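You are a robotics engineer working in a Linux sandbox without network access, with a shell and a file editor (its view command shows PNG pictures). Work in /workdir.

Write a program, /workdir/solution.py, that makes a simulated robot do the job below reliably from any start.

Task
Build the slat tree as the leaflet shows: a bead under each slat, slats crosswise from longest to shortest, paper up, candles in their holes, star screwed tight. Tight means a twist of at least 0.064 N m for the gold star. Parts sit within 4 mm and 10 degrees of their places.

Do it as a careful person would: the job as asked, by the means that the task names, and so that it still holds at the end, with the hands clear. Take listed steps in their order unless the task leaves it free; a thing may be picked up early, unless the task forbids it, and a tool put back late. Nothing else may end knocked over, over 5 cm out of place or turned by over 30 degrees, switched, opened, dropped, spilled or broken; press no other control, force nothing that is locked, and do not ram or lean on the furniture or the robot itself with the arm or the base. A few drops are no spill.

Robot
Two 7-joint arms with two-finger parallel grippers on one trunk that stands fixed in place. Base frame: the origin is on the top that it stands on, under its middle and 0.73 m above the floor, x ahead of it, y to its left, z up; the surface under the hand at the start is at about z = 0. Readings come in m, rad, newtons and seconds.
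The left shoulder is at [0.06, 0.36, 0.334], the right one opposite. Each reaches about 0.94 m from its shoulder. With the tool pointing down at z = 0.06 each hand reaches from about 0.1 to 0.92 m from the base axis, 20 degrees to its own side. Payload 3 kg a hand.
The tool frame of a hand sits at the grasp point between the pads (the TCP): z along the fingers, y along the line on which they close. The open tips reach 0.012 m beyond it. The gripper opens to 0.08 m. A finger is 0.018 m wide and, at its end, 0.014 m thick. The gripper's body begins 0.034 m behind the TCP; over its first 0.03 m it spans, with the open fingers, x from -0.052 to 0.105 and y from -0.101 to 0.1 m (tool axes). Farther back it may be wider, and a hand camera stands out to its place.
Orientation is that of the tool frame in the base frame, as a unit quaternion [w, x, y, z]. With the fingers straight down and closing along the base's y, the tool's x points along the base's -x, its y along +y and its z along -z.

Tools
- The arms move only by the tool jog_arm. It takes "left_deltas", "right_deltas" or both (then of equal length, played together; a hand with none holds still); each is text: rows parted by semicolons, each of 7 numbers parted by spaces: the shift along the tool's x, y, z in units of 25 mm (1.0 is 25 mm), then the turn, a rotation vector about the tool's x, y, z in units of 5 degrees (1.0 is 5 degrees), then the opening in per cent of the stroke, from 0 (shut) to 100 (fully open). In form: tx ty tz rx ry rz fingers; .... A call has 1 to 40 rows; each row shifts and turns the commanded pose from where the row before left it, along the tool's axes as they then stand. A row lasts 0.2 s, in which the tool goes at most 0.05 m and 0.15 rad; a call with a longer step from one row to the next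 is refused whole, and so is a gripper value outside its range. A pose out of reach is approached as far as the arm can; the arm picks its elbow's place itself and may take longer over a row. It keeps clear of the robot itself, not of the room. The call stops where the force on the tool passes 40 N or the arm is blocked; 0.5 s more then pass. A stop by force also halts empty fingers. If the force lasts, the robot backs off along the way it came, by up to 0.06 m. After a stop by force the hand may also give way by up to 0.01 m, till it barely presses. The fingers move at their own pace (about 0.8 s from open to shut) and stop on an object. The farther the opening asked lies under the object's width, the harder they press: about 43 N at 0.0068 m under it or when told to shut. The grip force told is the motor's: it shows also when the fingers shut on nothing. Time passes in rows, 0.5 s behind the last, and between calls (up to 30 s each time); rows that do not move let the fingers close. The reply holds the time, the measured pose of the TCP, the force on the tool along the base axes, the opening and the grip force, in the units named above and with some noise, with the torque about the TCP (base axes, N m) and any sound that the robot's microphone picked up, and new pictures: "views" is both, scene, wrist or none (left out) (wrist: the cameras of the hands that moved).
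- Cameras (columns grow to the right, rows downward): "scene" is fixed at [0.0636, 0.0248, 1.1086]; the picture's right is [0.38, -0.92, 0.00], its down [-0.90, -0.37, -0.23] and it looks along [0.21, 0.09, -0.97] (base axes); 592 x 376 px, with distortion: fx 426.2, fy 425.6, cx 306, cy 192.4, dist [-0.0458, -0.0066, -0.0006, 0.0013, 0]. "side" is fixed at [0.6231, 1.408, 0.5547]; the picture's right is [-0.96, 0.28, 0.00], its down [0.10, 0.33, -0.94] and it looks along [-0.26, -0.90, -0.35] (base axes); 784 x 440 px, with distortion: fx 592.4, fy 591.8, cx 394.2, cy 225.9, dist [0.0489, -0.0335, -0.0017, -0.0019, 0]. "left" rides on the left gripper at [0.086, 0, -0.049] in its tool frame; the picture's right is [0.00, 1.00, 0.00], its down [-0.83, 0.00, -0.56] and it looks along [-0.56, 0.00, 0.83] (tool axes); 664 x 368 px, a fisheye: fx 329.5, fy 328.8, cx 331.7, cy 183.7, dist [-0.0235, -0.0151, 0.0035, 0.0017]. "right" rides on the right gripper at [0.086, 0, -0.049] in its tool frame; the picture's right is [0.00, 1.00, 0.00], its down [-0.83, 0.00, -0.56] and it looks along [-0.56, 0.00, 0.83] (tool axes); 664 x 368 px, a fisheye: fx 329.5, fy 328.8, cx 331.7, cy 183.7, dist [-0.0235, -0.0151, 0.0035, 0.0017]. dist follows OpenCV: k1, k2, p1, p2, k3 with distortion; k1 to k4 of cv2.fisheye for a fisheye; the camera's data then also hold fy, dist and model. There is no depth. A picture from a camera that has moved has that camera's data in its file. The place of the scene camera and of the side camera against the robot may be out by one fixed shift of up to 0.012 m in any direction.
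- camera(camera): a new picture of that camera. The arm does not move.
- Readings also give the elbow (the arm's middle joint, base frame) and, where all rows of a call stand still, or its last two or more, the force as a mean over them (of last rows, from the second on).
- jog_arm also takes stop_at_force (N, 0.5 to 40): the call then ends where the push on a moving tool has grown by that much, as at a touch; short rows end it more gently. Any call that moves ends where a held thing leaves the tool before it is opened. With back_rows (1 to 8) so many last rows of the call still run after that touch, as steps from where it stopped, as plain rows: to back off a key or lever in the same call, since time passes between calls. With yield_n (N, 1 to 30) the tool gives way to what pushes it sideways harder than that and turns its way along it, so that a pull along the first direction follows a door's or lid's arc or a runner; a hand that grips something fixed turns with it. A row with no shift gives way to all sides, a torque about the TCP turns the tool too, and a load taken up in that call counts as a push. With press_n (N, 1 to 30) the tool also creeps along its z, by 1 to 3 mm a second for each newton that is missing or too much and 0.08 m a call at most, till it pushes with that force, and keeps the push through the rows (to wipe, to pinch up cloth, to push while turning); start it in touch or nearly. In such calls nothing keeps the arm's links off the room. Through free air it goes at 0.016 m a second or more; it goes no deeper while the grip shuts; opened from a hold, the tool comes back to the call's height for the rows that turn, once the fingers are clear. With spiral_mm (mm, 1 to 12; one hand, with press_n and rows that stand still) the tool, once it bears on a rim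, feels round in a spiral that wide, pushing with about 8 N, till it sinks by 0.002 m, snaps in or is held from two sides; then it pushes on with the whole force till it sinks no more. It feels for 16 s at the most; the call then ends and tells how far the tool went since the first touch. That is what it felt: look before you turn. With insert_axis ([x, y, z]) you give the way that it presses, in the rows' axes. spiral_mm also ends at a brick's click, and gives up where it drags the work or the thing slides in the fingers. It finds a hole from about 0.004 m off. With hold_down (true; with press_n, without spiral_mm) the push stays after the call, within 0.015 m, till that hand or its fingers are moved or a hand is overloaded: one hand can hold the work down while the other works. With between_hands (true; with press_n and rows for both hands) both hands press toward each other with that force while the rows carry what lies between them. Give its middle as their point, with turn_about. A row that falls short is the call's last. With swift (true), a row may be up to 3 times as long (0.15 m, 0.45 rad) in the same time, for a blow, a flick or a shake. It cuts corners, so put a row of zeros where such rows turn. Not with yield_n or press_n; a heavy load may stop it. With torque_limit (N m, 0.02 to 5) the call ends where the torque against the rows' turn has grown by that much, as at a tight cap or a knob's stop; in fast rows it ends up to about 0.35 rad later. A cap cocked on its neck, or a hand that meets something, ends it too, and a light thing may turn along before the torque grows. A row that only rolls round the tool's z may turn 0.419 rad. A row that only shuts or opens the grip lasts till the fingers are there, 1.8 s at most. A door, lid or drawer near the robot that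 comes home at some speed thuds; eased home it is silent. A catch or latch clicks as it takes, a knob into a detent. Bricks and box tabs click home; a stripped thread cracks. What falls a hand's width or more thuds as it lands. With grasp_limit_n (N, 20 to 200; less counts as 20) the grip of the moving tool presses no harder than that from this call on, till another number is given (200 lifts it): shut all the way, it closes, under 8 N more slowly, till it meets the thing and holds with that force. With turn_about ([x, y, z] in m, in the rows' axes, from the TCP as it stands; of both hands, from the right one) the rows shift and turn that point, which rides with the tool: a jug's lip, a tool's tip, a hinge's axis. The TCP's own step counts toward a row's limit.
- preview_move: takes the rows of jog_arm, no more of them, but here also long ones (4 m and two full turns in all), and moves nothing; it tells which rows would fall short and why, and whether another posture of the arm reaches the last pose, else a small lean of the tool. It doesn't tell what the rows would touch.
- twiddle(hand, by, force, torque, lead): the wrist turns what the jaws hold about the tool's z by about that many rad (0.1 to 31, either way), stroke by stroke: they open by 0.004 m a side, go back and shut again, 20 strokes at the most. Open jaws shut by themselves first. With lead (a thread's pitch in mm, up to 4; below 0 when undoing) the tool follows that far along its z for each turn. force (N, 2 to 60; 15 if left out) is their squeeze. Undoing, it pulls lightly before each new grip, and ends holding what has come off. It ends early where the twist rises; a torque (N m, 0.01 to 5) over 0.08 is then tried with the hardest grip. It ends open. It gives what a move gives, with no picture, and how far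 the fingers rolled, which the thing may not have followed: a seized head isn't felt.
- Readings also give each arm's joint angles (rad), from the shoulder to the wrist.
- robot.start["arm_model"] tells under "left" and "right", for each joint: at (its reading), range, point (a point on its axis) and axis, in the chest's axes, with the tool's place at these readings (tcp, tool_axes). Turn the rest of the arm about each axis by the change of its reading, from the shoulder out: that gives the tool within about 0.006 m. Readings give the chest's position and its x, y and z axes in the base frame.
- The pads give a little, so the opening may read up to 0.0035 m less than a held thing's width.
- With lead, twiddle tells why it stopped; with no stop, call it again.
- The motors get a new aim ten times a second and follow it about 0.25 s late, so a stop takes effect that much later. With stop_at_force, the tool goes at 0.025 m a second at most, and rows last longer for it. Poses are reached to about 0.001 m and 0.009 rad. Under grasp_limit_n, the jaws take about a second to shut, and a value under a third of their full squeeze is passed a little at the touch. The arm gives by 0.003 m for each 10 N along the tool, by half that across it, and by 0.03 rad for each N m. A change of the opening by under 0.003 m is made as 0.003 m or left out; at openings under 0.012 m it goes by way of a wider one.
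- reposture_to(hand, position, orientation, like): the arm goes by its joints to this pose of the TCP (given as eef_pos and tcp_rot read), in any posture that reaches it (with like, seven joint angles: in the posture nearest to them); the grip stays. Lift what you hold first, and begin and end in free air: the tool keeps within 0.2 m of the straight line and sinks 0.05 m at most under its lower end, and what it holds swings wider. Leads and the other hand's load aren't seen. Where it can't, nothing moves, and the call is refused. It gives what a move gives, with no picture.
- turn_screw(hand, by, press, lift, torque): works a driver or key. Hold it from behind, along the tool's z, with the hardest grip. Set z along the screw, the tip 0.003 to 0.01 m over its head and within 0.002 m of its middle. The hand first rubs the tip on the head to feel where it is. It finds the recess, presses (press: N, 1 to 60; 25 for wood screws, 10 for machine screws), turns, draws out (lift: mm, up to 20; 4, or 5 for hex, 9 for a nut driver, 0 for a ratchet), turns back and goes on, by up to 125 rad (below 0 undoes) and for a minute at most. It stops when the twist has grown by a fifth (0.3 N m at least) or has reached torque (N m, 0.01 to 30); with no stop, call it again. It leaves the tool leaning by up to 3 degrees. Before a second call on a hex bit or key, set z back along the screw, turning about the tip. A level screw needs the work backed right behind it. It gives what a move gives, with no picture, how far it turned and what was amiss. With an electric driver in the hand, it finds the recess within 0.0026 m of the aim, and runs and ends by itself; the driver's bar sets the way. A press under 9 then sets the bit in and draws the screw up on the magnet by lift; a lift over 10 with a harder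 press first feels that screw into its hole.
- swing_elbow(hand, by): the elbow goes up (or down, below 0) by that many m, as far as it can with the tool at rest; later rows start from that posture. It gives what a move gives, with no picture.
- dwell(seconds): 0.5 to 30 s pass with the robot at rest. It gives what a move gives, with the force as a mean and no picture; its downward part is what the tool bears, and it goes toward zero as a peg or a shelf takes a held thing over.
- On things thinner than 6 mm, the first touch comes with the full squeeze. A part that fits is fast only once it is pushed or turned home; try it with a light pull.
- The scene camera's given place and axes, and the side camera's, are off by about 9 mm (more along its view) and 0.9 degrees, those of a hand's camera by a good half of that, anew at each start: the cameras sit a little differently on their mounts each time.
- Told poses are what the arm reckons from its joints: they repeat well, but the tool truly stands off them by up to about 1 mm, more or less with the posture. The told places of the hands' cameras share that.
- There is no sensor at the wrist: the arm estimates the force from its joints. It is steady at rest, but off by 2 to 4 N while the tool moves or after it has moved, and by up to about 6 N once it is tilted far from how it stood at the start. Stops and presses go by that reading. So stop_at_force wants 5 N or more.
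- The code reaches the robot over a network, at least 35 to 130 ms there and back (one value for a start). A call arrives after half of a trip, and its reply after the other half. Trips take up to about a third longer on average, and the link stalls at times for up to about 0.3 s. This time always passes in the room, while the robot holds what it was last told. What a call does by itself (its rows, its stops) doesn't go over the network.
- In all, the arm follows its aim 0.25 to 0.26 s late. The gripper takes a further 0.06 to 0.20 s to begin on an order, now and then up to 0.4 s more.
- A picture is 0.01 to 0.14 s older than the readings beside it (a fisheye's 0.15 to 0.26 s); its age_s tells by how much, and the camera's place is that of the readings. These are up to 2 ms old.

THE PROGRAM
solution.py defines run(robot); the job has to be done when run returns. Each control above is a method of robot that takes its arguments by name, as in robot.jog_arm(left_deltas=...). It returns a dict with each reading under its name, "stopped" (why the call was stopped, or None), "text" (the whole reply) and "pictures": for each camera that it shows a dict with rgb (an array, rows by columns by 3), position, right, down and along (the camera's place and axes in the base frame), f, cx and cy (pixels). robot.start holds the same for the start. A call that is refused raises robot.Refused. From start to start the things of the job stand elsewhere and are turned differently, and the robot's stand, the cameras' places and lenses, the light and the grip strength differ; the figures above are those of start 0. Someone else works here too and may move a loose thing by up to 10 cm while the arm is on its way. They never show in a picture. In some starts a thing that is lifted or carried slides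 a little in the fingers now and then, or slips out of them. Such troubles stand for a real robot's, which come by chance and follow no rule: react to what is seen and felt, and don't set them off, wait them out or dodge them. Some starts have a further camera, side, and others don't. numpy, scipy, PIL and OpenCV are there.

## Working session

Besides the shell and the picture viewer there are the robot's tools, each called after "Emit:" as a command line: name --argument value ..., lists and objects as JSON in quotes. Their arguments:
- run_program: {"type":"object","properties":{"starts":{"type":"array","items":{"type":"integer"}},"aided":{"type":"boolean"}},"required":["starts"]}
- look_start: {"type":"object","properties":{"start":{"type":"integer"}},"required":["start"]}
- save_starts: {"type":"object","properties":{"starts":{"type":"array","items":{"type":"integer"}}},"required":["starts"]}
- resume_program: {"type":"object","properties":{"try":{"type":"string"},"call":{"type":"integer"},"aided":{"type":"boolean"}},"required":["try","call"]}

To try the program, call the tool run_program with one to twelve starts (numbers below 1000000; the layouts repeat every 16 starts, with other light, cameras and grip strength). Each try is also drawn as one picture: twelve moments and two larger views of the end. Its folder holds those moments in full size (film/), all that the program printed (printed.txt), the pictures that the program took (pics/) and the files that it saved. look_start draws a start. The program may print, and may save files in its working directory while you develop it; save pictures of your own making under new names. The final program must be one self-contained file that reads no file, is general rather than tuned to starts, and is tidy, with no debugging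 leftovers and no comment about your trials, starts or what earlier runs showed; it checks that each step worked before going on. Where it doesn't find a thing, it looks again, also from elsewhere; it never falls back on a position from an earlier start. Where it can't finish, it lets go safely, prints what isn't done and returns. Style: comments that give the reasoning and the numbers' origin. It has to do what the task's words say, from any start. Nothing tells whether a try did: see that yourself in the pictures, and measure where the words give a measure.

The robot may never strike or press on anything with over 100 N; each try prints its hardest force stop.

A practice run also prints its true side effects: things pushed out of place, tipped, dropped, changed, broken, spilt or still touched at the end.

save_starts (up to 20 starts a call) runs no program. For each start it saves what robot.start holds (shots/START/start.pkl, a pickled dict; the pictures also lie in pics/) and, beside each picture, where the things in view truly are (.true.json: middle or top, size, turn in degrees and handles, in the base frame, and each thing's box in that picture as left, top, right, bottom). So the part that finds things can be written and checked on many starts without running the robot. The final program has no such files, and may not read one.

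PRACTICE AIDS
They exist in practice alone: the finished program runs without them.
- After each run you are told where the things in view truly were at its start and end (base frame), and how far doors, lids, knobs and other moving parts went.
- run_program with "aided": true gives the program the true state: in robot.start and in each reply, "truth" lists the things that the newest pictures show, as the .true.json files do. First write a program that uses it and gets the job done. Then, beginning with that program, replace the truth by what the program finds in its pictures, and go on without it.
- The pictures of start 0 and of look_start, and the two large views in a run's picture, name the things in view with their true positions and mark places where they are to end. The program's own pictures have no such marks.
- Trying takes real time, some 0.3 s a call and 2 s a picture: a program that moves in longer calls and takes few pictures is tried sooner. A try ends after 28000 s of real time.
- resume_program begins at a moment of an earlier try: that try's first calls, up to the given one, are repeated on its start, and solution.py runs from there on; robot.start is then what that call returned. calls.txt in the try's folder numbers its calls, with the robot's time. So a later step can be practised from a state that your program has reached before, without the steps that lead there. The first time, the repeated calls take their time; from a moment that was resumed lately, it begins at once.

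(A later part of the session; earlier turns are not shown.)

```bash
cd /workdir; cat src/00_head.py src/10_geometry.py src/20_things.py
```

```text
import collections
import itertools

import cv2
import numpy as np
from numpy.linalg import inv, norm
from scipy import ndimage
from scipy.optimize import least_squares
from scipy.sparse import csgraph
from scipy.spatial.transform import Rotation

UP = np.array([0.0, 0.0, 1.0])


# ---------------------------------------------------------------------------------------------
# Poses (4 x 4, or stacks of them) and solids
# ---------------------------------------------------------------------------------------------

def unit(v):
    v = np.asarray(v, float)
    return v / (np.linalg.norm(v, axis=-1, keepdims=True) + 1e-12)


def pose(position=(0, 0, 0), rotation=np.eye(3)):
    T = np.eye(4)
    T[:3, :3], T[:3, 3] = rotation, position
    return T


def shift(x=0.0, y=0.0, z=0.0):
    return pose((x, y, z))


def turn(axis, degrees):
    """Rotation about "x", "y" or "z"."""
    return pose(rotation=Rotation.from_euler(axis, degrees, degrees=True).as_matrix())


def twist(v):
    """Pose from a shift and a rotation vector."""
    return pose(v[:3], Rotation.from_rotvec(v[3:6]).as_matrix())


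def rotvec(R):
    return Rotation.from_matrix(R[..., :3, :3]).as_rotvec()


def carry(T, points):
    return np.asarray(points) @ T[:3, :3].T + T[:3, 3]


def blend(A, B, share):
    """The pose that lies `share` of the way from A to B."""
    step = Rotation.from_rotvec(share * rotvec(A[:3, :3].T @ B[:3, :3])).as_matrix()
    return pose(A[:3, 3] + share * (B[:3, 3] - A[:3, 3]), A[:3, :3] @ step)


def apart(A, B):
    """Distance (m) and angle (degrees) between two poses."""
    return norm(A[:3, 3] - B[:3, 3]), np.degrees(norm(rotvec(A[:3, :3].T @ B[:3, :3])))


def heading(T):
    """Direction of a pose's x axis about the vertical, in degrees."""
    return np.degrees(np.arctan2(T[1, 0], T[0, 0]))


def angle(a, b):
    return np.degrees(np.arccos(np.clip(unit(a) @ unit(b), -1, 1)))


def wrap(degrees, period=360):
    return (degrees + period / 2) % period - period / 2


def pointing(position, axis):
    """A pose whose z is `axis`, reached from upright by the shortest turn."""
    across = np.cross(UP, axis)
    across = unit(across) if norm(across) > 1e-9 else np.array([1.0, 0, 0])
    return twist(np.r_[position, across * np.radians(angle(UP, axis))])


def block(x, y, z, T=np.eye(4)):
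    """A solid is a list of boxes (pose, half sizes). This one spans the ranges x, y and z of T."""
    low, high = np.array([x, y, z], float).T
    return [(T @ pose((low + high) / 2), (high - low) / 2)]


def drum(radius, z, T=np.eye(4), boxes=4):
    """A cylinder, as the polygon that some crossed boxes make."""
    side = radius * np.tan(np.pi / (2 * boxes))
    return [block((-radius, radius), (-side, side), z, T @ turn("z", 180 * i / boxes))[0] for i in range(boxes)]


def moved(T, solid):
    return [(T @ frame, half) for frame, half in solid]


def stacked(solid):
    return np.array([box[0] for box in solid]), np.array([box[1] for box in solid])


def ball_gaps(centres, radii, solid):
    """Least distance from a solid of each set of balls; centres is (sets, balls, 3)."""
    frames, halves = stacked(solid)
    local = np.einsum("nsmi,mij->nsmj", centres[:, :, None] - frames[:, :3, 3], frames[:, :3, :3], optimize=True)
    return (norm(np.maximum(np.abs(local) - halves, 0), axis=-1) - radii[:, None]).min(axis=(1, 2))


def solid_gaps(poses, body, solid, far=0.04):
    """Least distance (at most `far`) from a solid of `body` at each pose, by separating axes."""
    gaps = np.full(len(poses), far)
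    if not solid or not body:
        return gaps
    (own, own_half), (other, other_half) = stacked(body), stacked(solid)
    own = poses[:, None] @ own
    offset = np.einsum("nbmi,mij->nbmj", own[:, :, None, :3, 3] - other[:, :3, 3], other[:, :3, :3], optimize=True)
    rough = norm(np.maximum(np.abs(offset) - other_half, 0), axis=-1) - norm(own_half, axis=1)[:, None]
    n, b, m = np.nonzero(rough < far)
    if len(n):
        A, B = own[n, b, :3, :3].transpose(0, 2, 1), other[m, :3, :3].transpose(0, 2, 1)
        crossed = np.cross(A[:, :, None], B[:, None]).reshape(-1, 9, 3)
        axes = unit(np.concatenate([A, B, crossed + 1e-9], axis=1))
        spans = [(np.abs(axes @ M.transpose(0, 2, 1)) * half[:, None]).sum(-1)
                 for M, half in ((A, own_half[b]), (B, other_half[m]))]
        between = np.abs((axes * (own[n, b, :3, 3] - other[m, :3, 3])[:, None]).sum(-1))
        np.minimum.at(gaps, n, (between - spans[0] - spans[1]).max(axis=1))
    return gaps


def hidden(eye, points, solid):
    """Which points lie behind (or in) a solid, seen from `eye`."""
    if not solid or not len(points):
        return np.zeros(len(points), bool)
    frames, halves = stacked(solid)
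    start = np.einsum("mi,mij->mj", eye - frames[:, :3, 3], frames[:, :3, :3])
    way = np.einsum("ni,mij->nmj", points - eye, frames[:, :3, :3]) + 1e-12
    a, b = (-halves - start) / way, (halves - start) / way
    enters, leaves = np.minimum(a, b).max(-1), np.maximum(a, b).min(-1)
    return ((enters < leaves) & (enters < 1) & (leaves > 0)).any(axis=1)


# ---------------------------------------------------------------------------------------------
# The things: sizes (measured in the hand cameras' pictures), solids and ways to grip them
# ---------------------------------------------------------------------------------------------

BOARD = 0.009  # height of the work board above the table
SLAT_LENGTHS = (0.23, 0.2, 0.17, 0.14, 0.11, 0.08)
TIP = 0.012  # the finger tips reach this far beyond the TCP


def downward(yaw=0.0, lean=0.0):
    """Fingers down. At yaw 0 the camera is on the robot's side; a lean above 0 raises the camera."""
    return turn("z", yaw) @ turn("y", 180 + lean)


def pinch(point, yaw, lean, depth, across=0.0):
    """The tool pose that has `point` between the pads, `depth` from the tips, `across` toward the camera."""
    return pose(point) @ downward(yaw, lean) @ shift(-across, 0, depth - TIP)


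class Thing:
    name = ""
    solid = []

    def __init__(self, T):
        self.pose = T

    def body(self):
        return moved(self.pose, self.solid)

    @property
    def place(self):
        return self.pose[:3, 3]


class Bead(Thing):
    """A barrel about z, with its origin in the middle."""
    name = "bead"
    width, height, opening = 0.03, 0.015, 0.044
    solid = drum(0.015, (-0.0075, 0.0075))

    def grasps(self):
        """(cost, tool pose in the thing's frame). On a leaning finger the bead sits toward the low corner."""
        for yaw, lean, depth in itertools.product(range(0, 360, 15), (0, 15, -15, 30, -30, 45), (0.006, 0.0045, 0.003)):
            across = 0.002 if lean == 0 else -0.004 * lean / 45
            yield abs(lean) / 15 + (0.006 - depth) * 400, pinch((0, 0, 0), yaw, lean, depth, across)


class Slat(Thing):
    """Its length along x, the paper toward z, the origin in the middle."""
    width, height, opening = 0.03, 0.012, 0.044

    def __init__(self, T, length):
        super().__init__(T)
        self.length = length
        self.name = f"{length * 1000:.0f} mm slat"
        self.solid = block((-length / 2, length / 2), (-0.015, 0.015), (-0.006, 0.006))
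        self.sockets = [side * (length / 2 - 0.015) for side in (-1, 1)] if length > 0.15 else []

    def grasps(self):
        """Best near the middle, with the square hole a little toward the camera, where it shows."""
        for side, lean, ahead, room in itertools.product((1, -1), (0, 15, -15, 30, 40), np.arange(-0.097, 0.1, 0.015),
                                                         (0.0015, 0.004)):
            if abs(ahead) < self.length / 2 - 0.01:
                sin, cos = np.sin(np.radians(abs(lean))), np.cos(np.radians(lean))
                depth = (0.006 - room - 0.009 * sin) / cos
                yield (abs(lean) / 15 + abs(ahead - 0.008) * (40 if ahead > 0 else 55) + (room - 0.0015) * 300,
                       pinch((side * ahead, 0, 0), 90 - 90 * side, lean, depth))


class Candle(Thing):
    """Stands along z on its origin."""
    name = "candle"
    width, height, opening = 0.01, 0.049, 0.022
    solid = drum(0.005, (0, 0.049), boxes=2)

    def grasps(self):
        """With the camera low the hand leans out of the tree, and sees the candle's foot."""
        for yaw, lean in itertools.product(range(0, 360, 15), (-22, -14, -30)):
            yield abs(lean + 22) / 10, pinch((0, 0, 0.031), yaw, lean, 0.007)


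class Star(Thing):
    """From the hub's underside along z to the top point; the plate's faces look along y."""
    name = "star"
    width, opening = 0.021, 0.036
    solid = drum(0.0105, (0, 0.012)) + block((-0.027, 0.027), (-0.004, 0.004), (0.011, 0.062))

    def grasps(self):
        """By the hub, clear of the lower points, with the plate sticking out away from the camera."""
        for side, lean, depth in itertools.product((90, -90), (0, -10, 10, -20), (0.009, 0.007, 0.005)):
            lying = shift(0, 0, 0.0005 - 0.0002 * max(lean, 0)) @ turn("z", 90 + side) @ turn("x", -90)
            yield abs(lean) / 10 + (0.009 - depth) * 300, lying @ pinch((0, 0, 0), -90, lean, depth)


class Foot(Thing):
    """The foot with its square rod; the origin is on the board."""
    name = "foot"
    radius, top, shoulder, stud = 0.058, 0.036, 0.201, 0.21
    solid = drum(radius, (0, top)) + block((-0.006, 0.006), (-0.006, 0.006), (top, stud))


class Rack(Thing):
    """The candles' rack, along x; the origin is on the board."""
    name = "rack"
    top = 0.012
    solid = block((-0.126, 0.126), (-0.014, 0.014), (0, top))


class Leaflet(Thing):
    """The origin is the middle of its lower edge. Board, walls and bin stand fixed around it."""
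    name = "leaflet"
    sheet = turn("y", 30)
    solid = (block((-0.002, 0.004), (-0.217, 0.217), (0, 0.302), sheet)
             + block((0.004, 0.06), (-0.217, 0.217), (0, 0.2), sheet))
    ground = (block((-0.353, 0.197), (-0.44, 0.44), (-0.05, 0)) + block((-0.8, 0.2), (-0.8, 1), (-0.1, -BOARD)))
    room = (block((0.2, 0.4), (-1, 1.2), (-0.1, 1.2)) + block((-1.2, 0.4), (-1, -0.8), (-0.1, 1.2))
            + block((-0.05, 0.2), (0.46, 0.8), (0, 0.15)))
```

```bash
cd /workdir; cat src/40_arm.py src/50_motion.py
```

```text
# ---------------------------------------------------------------------------------------------
# The arms' kinematics and shape
# ---------------------------------------------------------------------------------------------

# The hand in its tool frame, from the data sheet and from pictures taken with the other hand:
# body, the box on its -x side, the camera's stalk and the camera on its +x side.
PALM = (block((-0.021, 0.021), (-0.101, 0.101), (-0.06, -0.034))
        + block((-0.032, 0.032), (-0.104, 0.102), (-0.13, -0.06))
        + block((-0.052, -0.02), (-0.017, 0.017), (-0.078, -0.041))
        + block((-0.04, 0.04), (-0.007, 0.007), (-0.007, 0.007), shift(0.06, 0, -0.072) @ turn("y", -24))
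        + block((-0.016, 0.016), (-0.017, 0.017), (-0.028, 0.002), shift(0.086, 0, -0.049) @ turn("y", -34)))


def fingers(gap):
    solid = []
    for side in (-1, 1):
        solid += block((-0.009, 0.009), sorted((side * gap / 2, side * (gap / 2 + 0.014))), (-0.008, TIP))
        solid += block((-0.011, 0.011), sorted((side * (gap / 2 + 0.004), side * (gap / 2 + 0.026))), (-0.034, -0.008))
    return solid


class Arm:
    """Joint axes from the robot's own model, with balls around the links."""

    def __init__(self, name, start):
        model = start["arm_model"][name]
        chest = pose(start["chest position"], np.array(start["chest axes"]).T)
        self.name = name
        self.zero = np.array(model["at"])
        self.low, self.high = np.array(model["range"]).T
        self.points = carry(chest, model["point"])
        self.axes = unit(np.array(model["axis"]) @ chest[:3, :3].T)
        self.tool = chest @ pose(model["tcp"], Rotation.from_matrix(np.array(model["tool_axes"]).T).as_matrix())
        self.shoulder = self.points[1]
        self.sense = np.sign(self.axes[0, 2])  # the left arm counts its rolling joints the other way

        # Link sizes as the scene camera shows them. The forearm passes the wrist on one side.
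        p, a, z = self.points, self.axes, self.tool[:3, 2]
        upper, fore = unit(p[2] - p[1]), a[4] * np.sign(a[4] @ (p[4] - p[3]))
        balls = [(0, p[1] - d * UP, 0.058) for d in (0.1, 0.16)]
        balls += [(0, p[1] + d * a[1], 0.062) for d in (-0.07, 0, 0.07)]
        balls += [(0, p[1] - 0.075 * UP - 0.045 * self.sense * a[1], 0.058)]
        balls += [(1, p[1] + d * upper, 0.06) for d in (0.1, 0.17, 0.24, 0.3)]
        balls += [(3, p[3] + d * a[3], 0.06) for d in (-0.055, 0, 0.055)]
        balls += [(3, p[4] - d * fore, 0.06) for d in (0.33, 0.27, 0.21)]
        balls += [(4, p[4] - d * fore + 0.08 * self.sense * a[5], 0.04) for d in (0.15, 0.11, 0.06)]
        balls += [(4, p[4] + 0.07 * self.sense * a[5], 0.058), (5, p[4], 0.055)]
        balls += [(5, p[6] - d * z, 0.055) for d in (0.147, 0.087)] + [(6, p[6] - 0.032 * z, 0.05)]
        self.link, self.centres, self.radii = (np.array(column) for column in zip(*balls))
        at = pose(self.shoulder * [1, 1, 0])
        # Felt with a slat's end: from 40 mm up the column is wider than it looks.
        self.stand = (drum(0.072, (0, 0.04), at) + drum(0.089, (0.038, 0.2), at @ shift(0.011), boxes=8)
                      + block((-0.15, 0.0), (-0.095, 0.095), (0, 0.02), at)
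                      + block((-0.15, 0.0), (-0.07, 0.07), (0, 0.13), at))

    def links(self, q):
        """How each link has moved from where the model gives it: (postures, 7, 4, 4)."""
        steps = np.tile(np.eye(4), (len(q), 7, 1, 1))
        turns = ((q - self.zero)[:, :, None] * self.axes).reshape(-1, 3)
        steps[..., :3, :3] = Rotation.from_rotvec(turns).as_matrix().reshape(-1, 7, 3, 3)
        steps[..., :3, 3] = self.points - np.einsum("njab,jb->nja", steps[..., :3, :3], self.points)
        for j in range(1, 7):
            steps[:, j] = steps[:, j - 1] @ steps[:, j]
        return steps

    def tools(self, q):
        return self.links(q)[:, 6] @ self.tool

    def balls(self, q):
        links = self.links(q)[:, self.link]
        return np.einsum("nbij,bj->nbi", links[..., :3, :3], self.centres) + links[..., :3, 3]

    def strain(self, q):
        """A cost of postures, and its slope: near a joint's end, or with the elbow swung out."""
        over = np.maximum(0.35 - (self.high - q), 0) - np.maximum(0.35 - (q - self.low), 0)
        swing = np.array([0, 0, 0.25, 0, 0.1, 0, 0])
        return (8 * over ** 2 + swing * q ** 2).sum(-1), 16 * over + 2 * swing * q

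    def solve(self, q, goals, rounds=40, ease=0.0):
        """Damped least squares from the postures q. With `ease` the elbow also seeks less strain."""
        q = q.copy()
        for i in range(rounds + 1):
            links = self.links(q)
            tools = links[:, 6] @ self.tool
            miss = np.c_[goals[:, :3, 3] - tools[:, :3, 3],
                         0.3 * rotvec(goals[:, :3, :3] @ tools[:, :3, :3].transpose(0, 2, 1))]
            if i == rounds:
                return q, norm(miss, axis=1) < 0.001
            axes = np.einsum("njab,jb->nja", links[..., :3, :3], self.axes)
            points = np.einsum("njab,jb->nja", links[..., :3, :3], self.points) + links[..., :3, 3]
            J = np.concatenate([np.cross(axes, tools[:, None, :3, 3] - points), 0.3 * axes], axis=2)
            wish = -np.clip(ease * self.strain(q)[1], -0.15, 0.15) * (i < rounds - 6)
            rest = miss - np.einsum("nja,nj->na", J, wish)
            step = wish + (J @ np.linalg.solve(J.transpose(0, 2, 1) @ J + 1e-4 * np.eye(6), rest[..., None]))[..., 0]
            step /= np.maximum(1, np.abs(step).max(axis=1, keepdims=True) / 0.4)
            q = np.clip(q + step, self.low + 0.02, self.high - 0.02)

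    def postures(self, goals, swings=(0.0,)):
        """Elbow-up postures for each goal: (goals, tries, 7), and which of them reach it."""
        wrists = goals[:, :3, 3] - 0.2 * goals[:, :3, 2] - self.shoulder
        bearing = np.arctan2(wrists[:, 1], wrists[:, 0])
        yaw = np.arctan2(-goals[:, 0, 1], goals[:, 1, 1])
        roll = wrap(self.sense * (bearing - yaw) - (self.low[6] + self.high[6]) / 2, 2 * np.pi)
        seeds = np.tile([0, 0, 0, 2.3, 0, 0.85, 0], (len(goals), len(swings), 1)).astype(float)
        seeds[..., 0] = self.sense * bearing[:, None] - swings
        seeds[..., 2] = swings
        seeds[..., 6] = (roll + (self.low[6] + self.high[6]) / 2)[:, None]
        seeds = np.clip(seeds, self.low + 0.1, self.high - 0.1).reshape(-1, 7)
        q, reached = self.solve(seeds, np.repeat(goals, len(swings), axis=0), ease=0.15)
        return q.reshape(len(goals), -1, 7), reached.reshape(len(goals), -1)


# ---------------------------------------------------------------------------------------------
# Moving a hand clear of everything known
# ---------------------------------------------------------------------------------------------

class Trouble(Exception):
    """A step didn't work. The job looks at things anew and tries it again."""


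# The scene camera's pole stands between the arms, with a bracket that reaches forward.
POLE = drum(0.05, (0, 0.06)) + block((-0.03, 0.03), (-0.03, 0.03), (0, 1.1)) + block((0, 0.065), (-0.035, 0.035), (0.05, 0.2))
Reach = collections.namedtuple("Reach", "cost index tool high posture")


class Scene:
    """What is known of the things, and the robot's latest readings."""

    def __init__(self, robot):
        self.robot, self.readings = robot, robot.start
        self.things, self.leaflet = [], None
        self.hands = [Hand(name, self) for name in ("left", "right")]

    def call(self, method, **arguments):
        self.readings = getattr(self.robot, method)(**arguments)
        return self.readings["stopped"]

    def ground(self):
        return moved(self.leaflet.pose, Leaflet.ground)

    def obstacles(self, skip=()):
        skip = [*skip, *(hand.load for hand in self.hands)]
        solid = POLE + self.leaflet.body() + moved(self.leaflet.pose, Leaflet.room)
        return solid + [box for thing in self.things if thing not in skip for box in thing.body()]


class Hand:
    def __init__(self, name, scene):
        self.name, self.scene = name, scene
        self.arm = Arm(name, scene.robot.start)
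        self.opening = 0.08
        self.load, self.grip = None, None  # the thing held, and its pose in the tool frame
        self.side = np.sign(self.arm.shoulder[1])
        # Where it waits while the other hand works: high up, and on the open side also swung out.
        rest = shift(-0.24, 0.74, 0.42) @ downward(128) if name == "left" else shift(0.4, -0.33, 0.4) @ downward()
        self.rest = self.arm.postures(rest[None])[0][0, 0]

    @property
    def other(self):
        return next(hand for hand in self.scene.hands if hand is not self)

    @property
    def q(self):
        return np.array(self.scene.readings[f"{self.name}_joint angles"])

    @property
    def gap(self):
        return self.scene.readings[f"{self.name}_finger_gap"]

    @property
    def pose(self):
        rotation = Rotation.from_quat(np.roll(self.scene.readings[f"{self.name}_tcp_rot"], -1))
        return pose(self.scene.readings[f"{self.name}_eef_pos"], rotation.as_matrix())

    def front(self):
        """The fingers as they stand, with what they hold."""
        return fingers(self.gap) + (moved(self.grip, self.load.solid) if self.load else [])

    # ----- clearances -----

    def hand_gaps(self, tools, front, solid):
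        """The palm keeps 3 mm more than the fingers, as small turns move its ends farther."""
        return np.minimum(solid_gaps(tools, PALM, solid + self.scene.ground() + self.arm.stand) - 0.003,
                          solid_gaps(tools, front, solid + self.arm.stand))

    def arm_gaps(self, q, front, solid, partner):
        """Room of the links, and of the hand from both arms. Links keep 10 mm more, for the elbow's play."""
        arm, other = self.arm, self.other.arm
        balls, tools, outer = arm.balls(q), arm.tools(q), arm.link >= 4
        solid = solid + self.scene.ground() + other.stand + moved(other.tools(partner[None])[0], PALM)
        gaps = [ball_gaps(balls[:, arm.link > 0], arm.radii[arm.link > 0], solid) - 0.01,
                ball_gaps(balls[:, outer], arm.radii[outer], arm.stand) - 0.01]
        others = np.broadcast_to(other.balls(partner[None]), balls.shape)
        for own, centres, radii in ((outer, balls[:, arm.link < 2], arm.radii[arm.link < 2]), (arm.link > 0, others, other.radii)):
            between = norm(balls[:, own, None] - centres[:, None], axis=-1) - arm.radii[own, None] - radii
            local = np.einsum("nbi,nij->nbj", centres - tools[:, None, :3, 3], tools[:, :3, :3])
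            gaps += [between.min(axis=(1, 2)) - 0.01, ball_gaps(local, radii, PALM + front) - 0.01]
        return np.min(gaps, axis=0)

    def reaches(self, tools, costs, front, rise, solid, partner=None):
        """Ways to stand at one of `tools` and move straight by `rise` from there, roughly best first."""
        partner = self.other.rest if partner is None else partner
        shares = (0, 0.15, 0.35, 0.65, 1)
        lines = np.repeat(tools[None], len(shares), axis=0)
        lines[..., :3, 3] += np.reshape(shares, (-1, 1, 1)) * rise
        left = np.nonzero(solid_gaps(tools, front, self.scene.ground(), far=0.002) > 0.0005)[0]
        left = left[np.argsort(np.array(costs)[left], kind="stable")]
        swings = (0.0, 0.7, -0.7, 1.4, -1.4)
        for first in range(0, len(left), 48):
            batch = left[first:first + 48]
            room = self.hand_gaps(lines[:, batch].reshape(-1, 4, 4), front, solid).reshape(len(shares), -1).min(0)
            batch, room = batch[room > 0.001], room[room > 0.001]
            if not len(batch):
                continue
            q, good = self.arm.postures(tools[batch], swings)
            q, index, room = q[good], np.repeat(batch, len(swings))[good.ravel()], np.repeat(room, len(swings))[good.ravel()]
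            if not len(q):
                continue
            cost = np.array(costs)[index] + 0.012 / (room + 0.002) + self.arm.strain(q)[0]
            room = self.arm_gaps(q, front, solid, partner)
            for line in lines[2::2]:
                q, good = self.arm.solve(q, line[index], rounds=8)
                room = np.minimum(room, np.where(good, self.arm_gaps(q, front, solid, partner), -1))
            cost += 0.03 / (np.abs(room) + 0.01) + self.arm.strain(q)[0] + 0.15 * np.abs(q - self.q).max(axis=1)
            for i in np.argsort(cost):
                if room[i] > 0:
                    yield Reach(cost[i], index[i], tools[index[i]], lines[-1, index[i]], q[i])

    # ----- long moves, by the joints -----

    def path_gaps(self, q):
        front, solid, tools = self.front(), self.scene.obstacles(), self.arm.tools(q)
        solid = solid + moved(self.other.pose, PALM + self.other.front())
        return np.min([self.hand_gaps(tools, front, solid), self.arm_gaps(q, front, solid, self.other.q),
                       solid_gaps(tools, front, self.scene.ground())], axis=0)

    def route(self, goal, margin, banned):
        """The quickest chain of joint-space lines, by way of raised postures, that keeps the margin."""
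        ends = np.array([self.q, goal])
        tools = self.arm.tools(ends)
        seeds, vias = [], []
        for q, tool in zip(ends, tools):
            outward = unit((tool[:3, 3] - self.arm.shoulder) * [1, 1, 0])
            for height, out in itertools.product((0.0, 0.2, 0.31, 0.38), (0, 0.1, -0.1)):
                seeds.append(q)
                vias.append(pose(out * outward + UP * max(height - tool[2, 3], 0.02)) @ tool)
        vias, good = self.arm.solve(np.array(seeds), np.array(vias), rounds=15)
        between = np.linspace(*ends, 7)
        middle = np.tile(self.rest, (21, 1))  # high up, on bearings between the ends', with their rolls or one between
        middle[:, [0, 6]] = [(q[0] + q[2], roll) for q in between for roll in (q[6], *ends[:, 6])]
        nodes = np.concatenate([ends, vias[good], np.clip(middle, self.arm.low + 0.1, self.arm.high - 0.1)])
        room = self.path_gaps(nodes)

        def needed(points):  # less near the two ends, which may well lie close to things
            away = norm(points[:, None] - tools[:, :3, 3], axis=-1)
            return np.minimum(margin, (room[:2] - 0.004 + 3 * margin * away).min(axis=1))

        def free(a, b):
            q = np.linspace(a, b, 4 + int(np.abs(b - a).max() / 0.04))
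            points = self.arm.tools(q)[:, :3, 3]
            straight = np.linspace(points[0], points[-1], len(q))
            return (norm(points - straight, axis=1).max() < 0.16 and points[:, 2].min() > straight[:, 2].min() - 0.03
                    and (self.path_gaps(q) >= needed(points)).all())

        nodes = nodes[room >= needed(self.arm.tools(nodes)[:, :3, 3])]
        times = 0.8 + 1.4 * np.abs(nodes[:, None] - nodes).max(axis=-1)  # seconds that reposture_to takes
        for refused in banned:
            times[0, np.abs(nodes - refused).max(axis=1) < 0.05] = np.inf
        checked = set()
        while True:
            before = csgraph.dijkstra(times, indices=1, return_predecessors=True, directed=False)[1]
            if before[0] < 0:
                return None
            chain = [0]
            while chain[-1] != 1:
                chain.append(before[chain[-1]])
            for a, b in zip(chain, chain[1:]):
                if (a, b) not in checked and not free(nodes[a], nodes[b]):
                    times[a, b] = times[b, a] = np.inf
                    break
                checked.add((a, b))
            else:
                return nodes[chain[1:]]

    def travel(self, goal):
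        banned = []
        for _ in range(6):
            if np.abs(goal - self.q).max() < 0.003:
                return
            routes = (self.route(goal, margin, banned) for margin in (0.035, 0.02, 0.008))
            chain = next((chain for chain in routes if chain is not None), None)
            if chain is None:
                break
            try:
                for q in chain:
                    tool = self.arm.tools(q[None])[0]
                    stopped = self.scene.call("reposture_to", hand=self.name, position=tool[:3, 3].tolist(), like=q.tolist(),
                                              orientation=np.roll(Rotation.from_matrix(tool[:3, :3]).as_quat(), 1).tolist())
                    self.follow()
                    if stopped:
                        raise Trouble(f"the {self.name} arm was stopped on its way: {stopped}")
                return
            except self.scene.robot.Refused:
                banned.append(q)
        raise Trouble(f"no free way for the {self.name} arm")

    def park(self):
        if np.abs(self.q - self.rest).max() > 0.15:
            self.travel(self.rest)

    # ----- short moves, in straight lines -----

    def rows(self, goals, step, still):
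        rows, at = [], self.pose
        for goal in goals:
            distance, degrees = apart(at, goal)
            start, count = at, int(max(distance / step, degrees / 8)) + 1
            for share in np.arange(1, count + 1) / count:
                local = inv(at) @ blend(start, goal, share)
                rows.append([*local[:3, 3] / 0.025, *np.degrees(rotvec(local)) / 5])
                at = at @ local
        rows += [[0] * 6] * still
        return "; ".join(" ".join(f"{value:.5f}" for value in [*row, self.opening / 0.0008]) for row in rows)

    def move(self, *goals, step=0.015, still=0, **options):
        """Straight through the goals; tells why it stopped short, if it did."""
        stopped = self.scene.call("jog_arm", **{f"{self.name}_deltas": self.rows(goals, step, still)}, views="none", **options)
        self.follow()
        return stopped

    def set_fingers(self, opening):
        self.opening = opening
        self.move(still=1)

    def follow(self):
        """What the hand holds goes with it, unless the fingers have shut on nothing."""
        if self.load:
            self.load.pose = self.pose @ self.grip
            if self.gap < 0.004:
                lost, self.load = self.load, None
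                raise Trouble(f"the {lost.name} slipped out of the fingers")

    def take(self, thing, width):
        """Shuts the fingers; the pads give by up to 3.5 mm. They also centre the thing between them."""
        self.set_fingers(0.0)
        if not width - 0.004 < self.gap < width + 0.002:
            return False
        self.load, self.grip = thing, inv(self.pose) @ thing.pose
        return True

    def lift(self, high):
        """Toward `high`, as far as what the hand holds stays clear of the arm's column."""
        line = np.array([blend(self.pose, high, share) for share in np.linspace(0.2, 1, 9)])
        clear = np.minimum.accumulate(solid_gaps(line, self.front(), self.arm.stand) > 0.008)
        self.move(line[max(clear.sum() - 1, 0)])

    def release(self, opening):
        self.load = None
        self.set_fingers(opening)
```

```bash
cd /workdir; cat tmp/t0.py tmp/t1.py tmp/cam.py tmp/g.py
```

```text
import pickle,time
np.set_printoptions(precision=4,suppress=True,linewidth=200)
def log(*a): print(*a,file=open('log.txt','a'))
def start0(sc):
    sc.leaflet=Leaflet(shift(.533,.227,BOARD))
    foot=Foot(shift(.3598,.2297,BOARD)); rack=Rack(shift(.404,-.035,BOARD)@turn('z',90))
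    beads=[Bead(shift(x,y,z)@turn('y',-t)) for x,y,z,t in [(.389,.136,.0165,0),(.317,.059,.0165,0),(.48,.111,.0165,0),(.175,.149,.0128,29),(.173,.044,.0122,25),(.25,-.069,.0165,0)]]
    slats=[Slat(shift(x,y,z)@turn('z',a)@turn('x',-t),l) for l,(x,y,z,a,t) in zip(SLAT_LENGTHS,[(.374,.5,.015,-90,0),(.173,.491,.013,82,13),(.439,.49,.015,-90,0),(.322,.551,.015,-97,0),(.265,-.199,.015,127,0),(.53,.531,.015,132,0)])]
    candles=[Candle(shift(.404,.07-.042*i,.0095)) for i in range(6)]
    a=unit([-.35,-.93,-.11]); n=np.array([.05,-.13,.99]); n=unit(n-a*(a@n))
    star=Star(pose(np.array([.5006,-.1549,.0177])-.034*a,np.c_[np.cross(n,a),n,a]))
    sc.things=[foot,rack,*beads,*slats,*candles,star]
    return foot,rack,beads,slats,candles,star
def plan(sc,thing,seats,rise,skip,hands=None):
    costs,G=zip(*thing.grasps()); G=np.array(G); best=None
    tools=thing.pose@G; y=tools[:,:3,1]; up=unit(UP-y*y[:,2:])
    for hand in hands or sc.hands:
        t=time.time()
        for n,pick in enumerate(hand.reaches(tools,costs,fingers(thing.opening),.06*up,sc.obstacles([thing]))):
            put=next(hand.reaches(seats@G[pick.index],np.zeros(len(seats)),fingers(thing.opening),rise*UP,sc.obstacles([thing,*skip])),None) if seats is not None else pick
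            if put:
                log(thing.name,hand.name,'n',n,'pick %.2f (%.2f) put %.2f'%(pick.cost,costs[pick.index],put.cost),'yaw',round(heading(pick.tool@turn('z',180))),round(heading(put.tool@turn('z',180))),'lean %.0f'%angle(-pick.tool[:3,2],UP),pick.posture,'%.1fs'%(time.time()-t))
                if best is None or pick.cost+put.cost<best[0]: best=(pick.cost+put.cost,hand,pick,put)
                break
            if n>60: break
    return best[1:]
N=[0]
def snap(sc,cam,name,wait=True):
    if wait: sc.call('dwell',seconds=0.5)
    r=sc.robot.camera(camera=cam); r['things']=[(t.name,t.pose) for t in sc.things]
    pickle.dump(r,open('%s.pkl'%name,'wb')); cv2.imwrite('%s.png'%name,r['pictures'][cam]['rgb'][:,:,::-1])
def st(h,what,goal=None):
    r=h.scene.readings
    log('  ',h.name[0],what,'t=%.1f'%r['clock'],'at',h.pose[:3,3]*1000,'' if goal is None else 'err %s %.2f'%(np.round((h.pose[:3,3]-goal[:3,3])*1000,1),apart(h.pose,goal)[1]),'F',r[h.name+'_force'],'T',r[h.name+'_wrist_torque'],'gap',h.gap,(r['stopped'] or '')[:70],r.get('heard',''))
def pick(sc,hand,thing,p,name):
    hand.other.park(); hand.set_fingers(thing.opening); hand.travel(p.posture); st(hand,'hover',p.high); snap(sc,hand.name,name+'_a')
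    hand.move(p.tool,stop_at_force=10); st(hand,'down',p.tool)
    ok=hand.take(thing,thing.width); st(hand,'take %s'%ok)
    hand.lift(p.high); st(hand,'lift',p.high); snap(sc,hand.name,name+'_b')
def resumed(robot):
    if 'arm_model' not in robot.start:
        robot.start['arm_model']=pickle.load(open('/workdir/shots/0/start.pkl','rb'))['arm_model']
    sc=Scene(robot)
    for h in sc.hands: h.opening=0 if robot.start[h.name+'_gripper_force']>5 else h.gap
    return sc
def built(sc,n):
    foot,rack,beads,slats,candles,star=w=start0(sc)
    foot.pose=shift(.3592,.2297,BOARD)
    for k in range(6):
        if 2*k<n: beads[k].pose=foot.pose@shift(0,0,.0435+.027*k)
        if 2*k+1<n: slats[k].pose=foot.pose@shift(0,0,.057+.027*k)@turn('z',90*(k+1))
    return w
def meeting(sc,A,star):
    B=A.other
    tools=np.array([shift(x,y,z)@downward(B.side*90+d,-e) for x in (.36,.43,.3) for y in (0,.1,-.1) for z in (.38,) for d in (0,25,-25) for e in (45,30,60)])
    costs=[abs(angle(-T[:3,2],UP)-45)/30+abs(T[1,3])*3 for T in tools]
    G=np.array([pinch((0,0,.039),yaw,0,.007) for yaw in (0,180)])
    best=None
    for n,a in enumerate(A.reaches(tools,costs,A.front(),np.zeros(3),sc.obstacles())):
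        S=a.tool@A.grip
        b=next(B.reaches(S@G,[0,0],fingers(.024),.07*S[:3,2],sc.obstacles(),partner=a.posture),None)
        if b and (best is None or a.cost+b.cost<best[0]): best=(a.cost+b.cost,a,b)
        if n>40 and best: break
    log('meeting',best[0],best[1].tool[:3,3],best[1].posture,best[2].posture,best[2].index)
    return best[1],best[2],G[best[2].index]
def run(robot):
    sc=resumed(robot); foot,rack,beads,slats,candles,star=built(sc,12)
    L,R=sc.hands
    T,g=pickle.load(open('/workdir/runs/013_start0/put.pkl','rb'))
    T=shift(0,-.0005,0)@T
    for z in (.012,.005,-.005): R.move(shift(0,0,z)@T); st(R,'z',shift(0,0,z)@T)
    R.release(.022); snap(sc,'right','rel'); R.move(shift(0,0,.05)@T); snap(sc,'right','rel2')
    candles[0].pose=slats[0].pose@shift(-.1,0,-.003)
    T=shift(0,-.03,.08)@T
    for name,zs,opt in (('10',(.01,0),{}),('4',(.004,0),{}),('slow',(.01,0),dict(step=.0025)),('f',(.01,0),dict(stop_at_force=8))):
        E=[]
        for i in range(6):
            A=shift(*np.random.uniform(-.002,.002,2))@T
            R.move(shift(0,0,.025)@A)
            e=[]
            for z in zs: R.move(shift(0,0,z)@A,**opt); e+=list((R.pose[:3,3]-A[:3,3]-z*UP)*1000)
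            E.append(e)
        log(name); log(np.round(E,1))
    A,p,_=plan(sc,star,None,0,[]); B=A.other
    pick(sc,A,star,p,'st')
    a,b,G=meeting(sc,A,star)
    A.travel(a.posture); st(A,'meet',a.tool)
    B.set_fingers(.024); B.travel(b.posture); st(B,'meet',b.high); snap(sc,B.name,'h0'); snap(sc,'side','h0s')
    goal=star.pose@G
    log(robot.preview_move(**{B.name+'_deltas':B.rows([goal],.015,0)})['text'])
    B.move(goal@shift(0,0,-.03),stop_at_force=6); st(B,'near'); snap(sc,B.name,'h1')
    B.move(goal,stop_at_force=6); st(B,'at',goal); snap(sc,B.name,'h2'); snap(sc,'side','h2s'); snap(sc,A.name,'h2a')
    pickle.dump((A.name,G),open('G.pkl','wb'))
import numpy as np,cv2,pickle
from scipy.spatial.transform import Rotation as Rot
from scipy.optimize import least_squares
class Cam:
    def __init__(s,pic,cal=None):
        s.rgb=pic['rgb']; s.pic=pic
        R=np.array([pic['right'],pic['down'],pic['along']]).T
        s.R0=Rot.from_matrix(R).as_matrix(); s.t0=np.array(pic['position'],float)
        s.f=np.array([pic['f'],pic['fy']]); s.c=np.array([pic['cx'],pic['cy']]); s.k=np.array(pic['dist']); s.fish=pic['model']=='fisheye'
        s.set(np.zeros(6) if cal is None else cal)
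    def set(s,cal):
        s.R=s.R0@Rot.from_rotvec(cal[3:6]).as_matrix(); s.t=s.t0+s.R0@cal[:3]
    def pix(s,v):
        r=np.hypot(v[...,0],v[...,1])+1e-12; th=np.arctan2(r,v[...,2]); t2=th*th; k=s.k
        d=th*(1+t2*(k[0]+t2*(k[1]+t2*(k[2]+t2*k[3]))))
        return v[...,:2]*(d/r)[...,None]*s.f+s.c
    def proj(s,P): return s.pix((np.asarray(P)-s.t)@s.R)
    def dirs(s,uv):
        m=(np.asarray(uv,float)-s.c)/s.f; d=np.linalg.norm(m,axis=-1)+1e-12; th=d.copy(); k=s.k
        for _ in range(8):
            t2=th*th; th=d/(1+t2*(k[0]+t2*(k[1]+t2*(k[2]+t2*k[3]))))
        return np.concatenate([m*(np.sin(th)/d)[...,None],np.cos(th)[...,None]],-1)
    def ray(s,uv): return s.dirs(uv)@s.R.T
    def on(s,uv,z):
        r=s.ray(uv); return s.t+r*((z-s.t[2])/r[...,2])[...,None]
    def ortho(s,x0,x1,y0,y1,z,res):
        xs=np.arange(x0,x1,res); ys=np.arange(y0,y1,res)
        X,Y=np.meshgrid(xs,ys,indexing='ij'); uv=s.proj(np.stack([X,Y,np.full_like(X,z)],-1)).astype(np.float32)
        return cv2.remap(s.rgb,uv[...,0],uv[...,1],cv2.INTER_CUBIC)
def load(f,cal=None):
    d=pickle.load(open(f,'rb')); (k,p),=d['pictures'].items(); c=Cam(p,cal); c.d=d; c.name=k; return c
def tri(cams,uvs):
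    A=np.zeros((3,3));b=np.zeros(3)
    for c,uv in zip(cams,uvs):
        r=c.ray(np.array(uv,float)); M=np.eye(3)-np.outer(r,r); A+=M;b+=M@c.t
    P=np.linalg.solve(A,b); return P,[np.round(c.proj(P)-uv,1) for c,uv in zip(cams,uvs)]
def _pix(s,v):
    if s.fish: return Cam._fp(s,v)
    m=v[...,:2]/v[...,2:]; x,y=m[...,0],m[...,1]; r2=x*x+y*y; k=s.k; a=1+r2*(k[0]+r2*(k[1]+r2*k[4]))
    return np.stack([x*a+2*k[2]*x*y+k[3]*(r2+2*x*x),y*a+k[2]*(r2+2*y*y)+2*k[3]*x*y],-1)*s.f+s.c
def _dirs(s,uv):
    if s.fish: return Cam._fd(s,uv)
    uv=np.asarray(uv,float); m=cv2.undistortPoints(uv.reshape(-1,1,2),np.array([[s.f[0],0,s.c[0]],[0,s.f[1],s.c[1]],[0,0,1]]),s.k).reshape(uv.shape)
    v=np.concatenate([m,np.ones_like(m[...,:1])],-1); return v/np.linalg.norm(v,axis=-1,keepdims=True)
Cam._fp=Cam.pix; Cam.pix=_pix; Cam._fd=Cam.dirs; Cam.dirs=_dirs
import sys,cv2,numpy as np
# usage: g.py out cols scale rot180 files...
out,cols,sc,rot=sys.argv[1],int(sys.argv[2]),float(sys.argv[3]),int(sys.argv[4])
ims=[]
for f in sys.argv[5:]:
    im=cv2.imread(f)
    if rot: im=im[::-1,::-1]
    im=cv2.resize(im,None,fx=sc,fy=sc,interpolation=cv2.INTER_CUBIC if sc>=1 else cv2.INTER_AREA)
    cv2.putText(im,f.split('/')[-1][:-4],(5,16),0,0.55,(0,255,255),1)
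    ims.append(im)
h=max(i.shape[0] for i in ims);w=max(i.shape[1] for i in ims)
ims=[np.pad(i,((0,h-i.shape[0]),(0,w-i.shape[1]),(0,0))) for i in ims]
while len(ims)%cols: ims.append(np.zeros_like(ims[0]))
cv2.imwrite(out,np.vstack([np.hstack(ims[i:i+cols]) for i in range(0,len(ims),cols)]))
```

```bash
cd /workdir; cat runs/015_start0/log.txt; tail -12 runs/015_start0/calls.txt; ls runs/015_start0; python tmp/g.py tmp/a.png 2 1 0 runs/015_start0/{h0,h2,h2a,h2s}.png
```

```text
   r z t=447.3 at [359.5 127.3 120. ] err [ 0.3 -0.   0.4] 0.14 F [1.2, -0.5, 0.2] T [0.17, 0.1, -0.05] gap 0.0099  
   r z t=448.1 at [360.1 126.7 112.7] err [ 0.9 -0.6  0.1] 0.40 F [1.5, -0.7, 1.0] T [0.11, 0.15, 0.1] gap 0.0099  
   r z t=448.8 at [359.  127.  102.7] err [-0.2 -0.3  0.1] 0.33 F [0.7, -2.6, 1.5] T [0.04, 0.04, 0.04] gap 0.0099  
10
[[ 0.4  0.8 -0.  -1.  -0.8  1.1]
 [ 0.2  0.4 -0.5  0.3 -0.3  0.4]
 [-0.4  0.1  0.1 -0.3  0.1 -0.3]
 [ 0.1  0.3 -0.7  0.6 -0.1  0.3]
 [-0.6  0.5 -0.7  0.1 -0.1  0.9]
 [-0.3  0.6 -0.   0.5 -0.2 -0.1]]
4
[[-0.  -0.4 -0.3 -0.  -0.1 -0. ]
 [ 0.9 -0.4 -0.  -0.2 -0.4  0.2]
 [-0.1  0.2  0.1  0.1  0.1  0.1]
 [-0.2 -0.1 -0.5  0.1 -0.2  0.7]
 [-0.   0.9 -0.   0.4  0.1 -0.2]
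 [-0.5  0.6 -0.3 -0.2  0.2  0.6]]
slow
[[ 0.1  0.3 -0.2  0.1  0.2  1.2]
 [-0.2  0.4  0.6 -0.   0.5 -0.1]
 [ 0.3 -0.5 -0.1  0.2 -0.3  0.5]
 [-0.2  1.1  0.2  0.5 -0.6 -0.1]
 [ 0.2 -0.1 -0.8  0.1  0.   0.8]
 [-0.3  1.2 -0.3  0.7 -0.7  0.4]]
f
[[ 0.4  0.3 -0.2 -0.4 -0.5  0.6]
 [-0.3  0.3 -0.1  0.5 -0.8 -0.2]
 [ 0.3  0.  -0.4 -0.1 -0.3  0.2]
 [-0.2  0.3 -0.1 -0.3  0.3  0.6]
 [ 0.3  0.4  0.2 -0.7 -0.3 -0.7]
 [-0.3  0.4 -0.3 -0.1 -0.2  0.1]]
star left n 0 pick 2.69 (0.60) put 2.69 yaw -111 -111 lean 8 [ 0.6904  0.752   0.1639  1.5932 -0.2089  0.9468 -0.9732] 0.1s
star right n 0 pick 3.06 (0.60) put 3.06 yaw -111 -111 lean 8 [ 0.933   0.3912 -0.4442  2.3194  0.6394  0.5297  1.8798] 0.1s
   l hover t=543.4 at [ 518.1 -126.4   86.1] err [ 0.3 -0.1  0. ] 0.32 F [1.0, 0.2, 0.3] T [-0.16, 0.16, 0.03] gap 0.0364  
   l down t=547.5 at [ 512.5 -124.2   26.6] err [-0.1  0.2  0.3] 0.34 F [0.1, -0.3, -0.2] T [-0.02, 0.14, 0.13] gap 0.0364  
   l take True t=548.7 at [ 512.7 -124.1   26.6]  F [0.0, -0.7, 0.8] T [0.0, 0.13, 0.17] gap 0.0207  
   l lift t=550.1 at [ 517.3 -125.4   85.8] err [-0.5  0.9 -0.3] 0.20 F [1.0, -1.1, 0.2] T [0.05, 0.31, 0.05] gap 0.0207  
meeting 2.1869254186634617 [0.43 0.   0.38] [ 1.0309 -0.3695 -0.2166  2.5781  0.7458  0.2342 -1.0061] [ 0.4516 -0.2042 -0.1081  2.0835  0.7659  1.4185 -0.2817] 0
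   l meet t=556.2 at [430.1   0.1 379.5] err [ 0.1  0.1 -0.5] 0.39 F [0.0, -0.7, 0.0] T [0.06, -0.07, 0.15] gap 0.0207  
   r meet t=559.5 at [466.6 -74.8 457.6] err [0.2 0.8 0.5] 0.16 F [2.0, -0.3, 1.3] T [0.09, 0.03, 0.03] gap 0.0248  
every row is in reach
   r near t=564.1 at [453.6 -50.8 427.2]  F [2.9, 0.0, 1.2] T [0.09, 0.19, 0.12] gap 0.0248  
   r at t=567.1 at [445.8 -30.8 406.6] err [ 0.5  0.4 -0.1] 0.43 F [3.4, -0.5, 0.8] T [0.13, 0.17, 0.16] gap 0.0248  
409 561.8 s camera
410 561.9 s preview_move
411 564.1 s jog_arm
412 565.2 s dwell
413 565.3 s camera
414 567.1 s jog_arm
415 568.1 s dwell
416 568.2 s camera
417 569.3 s dwell
418 569.4 s camera
419 570.5 s dwell
420 570.6 s camera
G.pkl
calls.txt
film
film.png
h0.pkl
h0.png
h0s.pkl
h0s.png
h1.pkl
h1.png
h2.pkl
h2.png
h2a.pkl
h2a.png
h2s.pkl
h2s.png
log.txt
pics
printed.txt
rel.pkl
rel.png
rel2.pkl
rel2.png
solution.py
st_a.pkl
st_a.png
st_b.pkl
st_b.png
```

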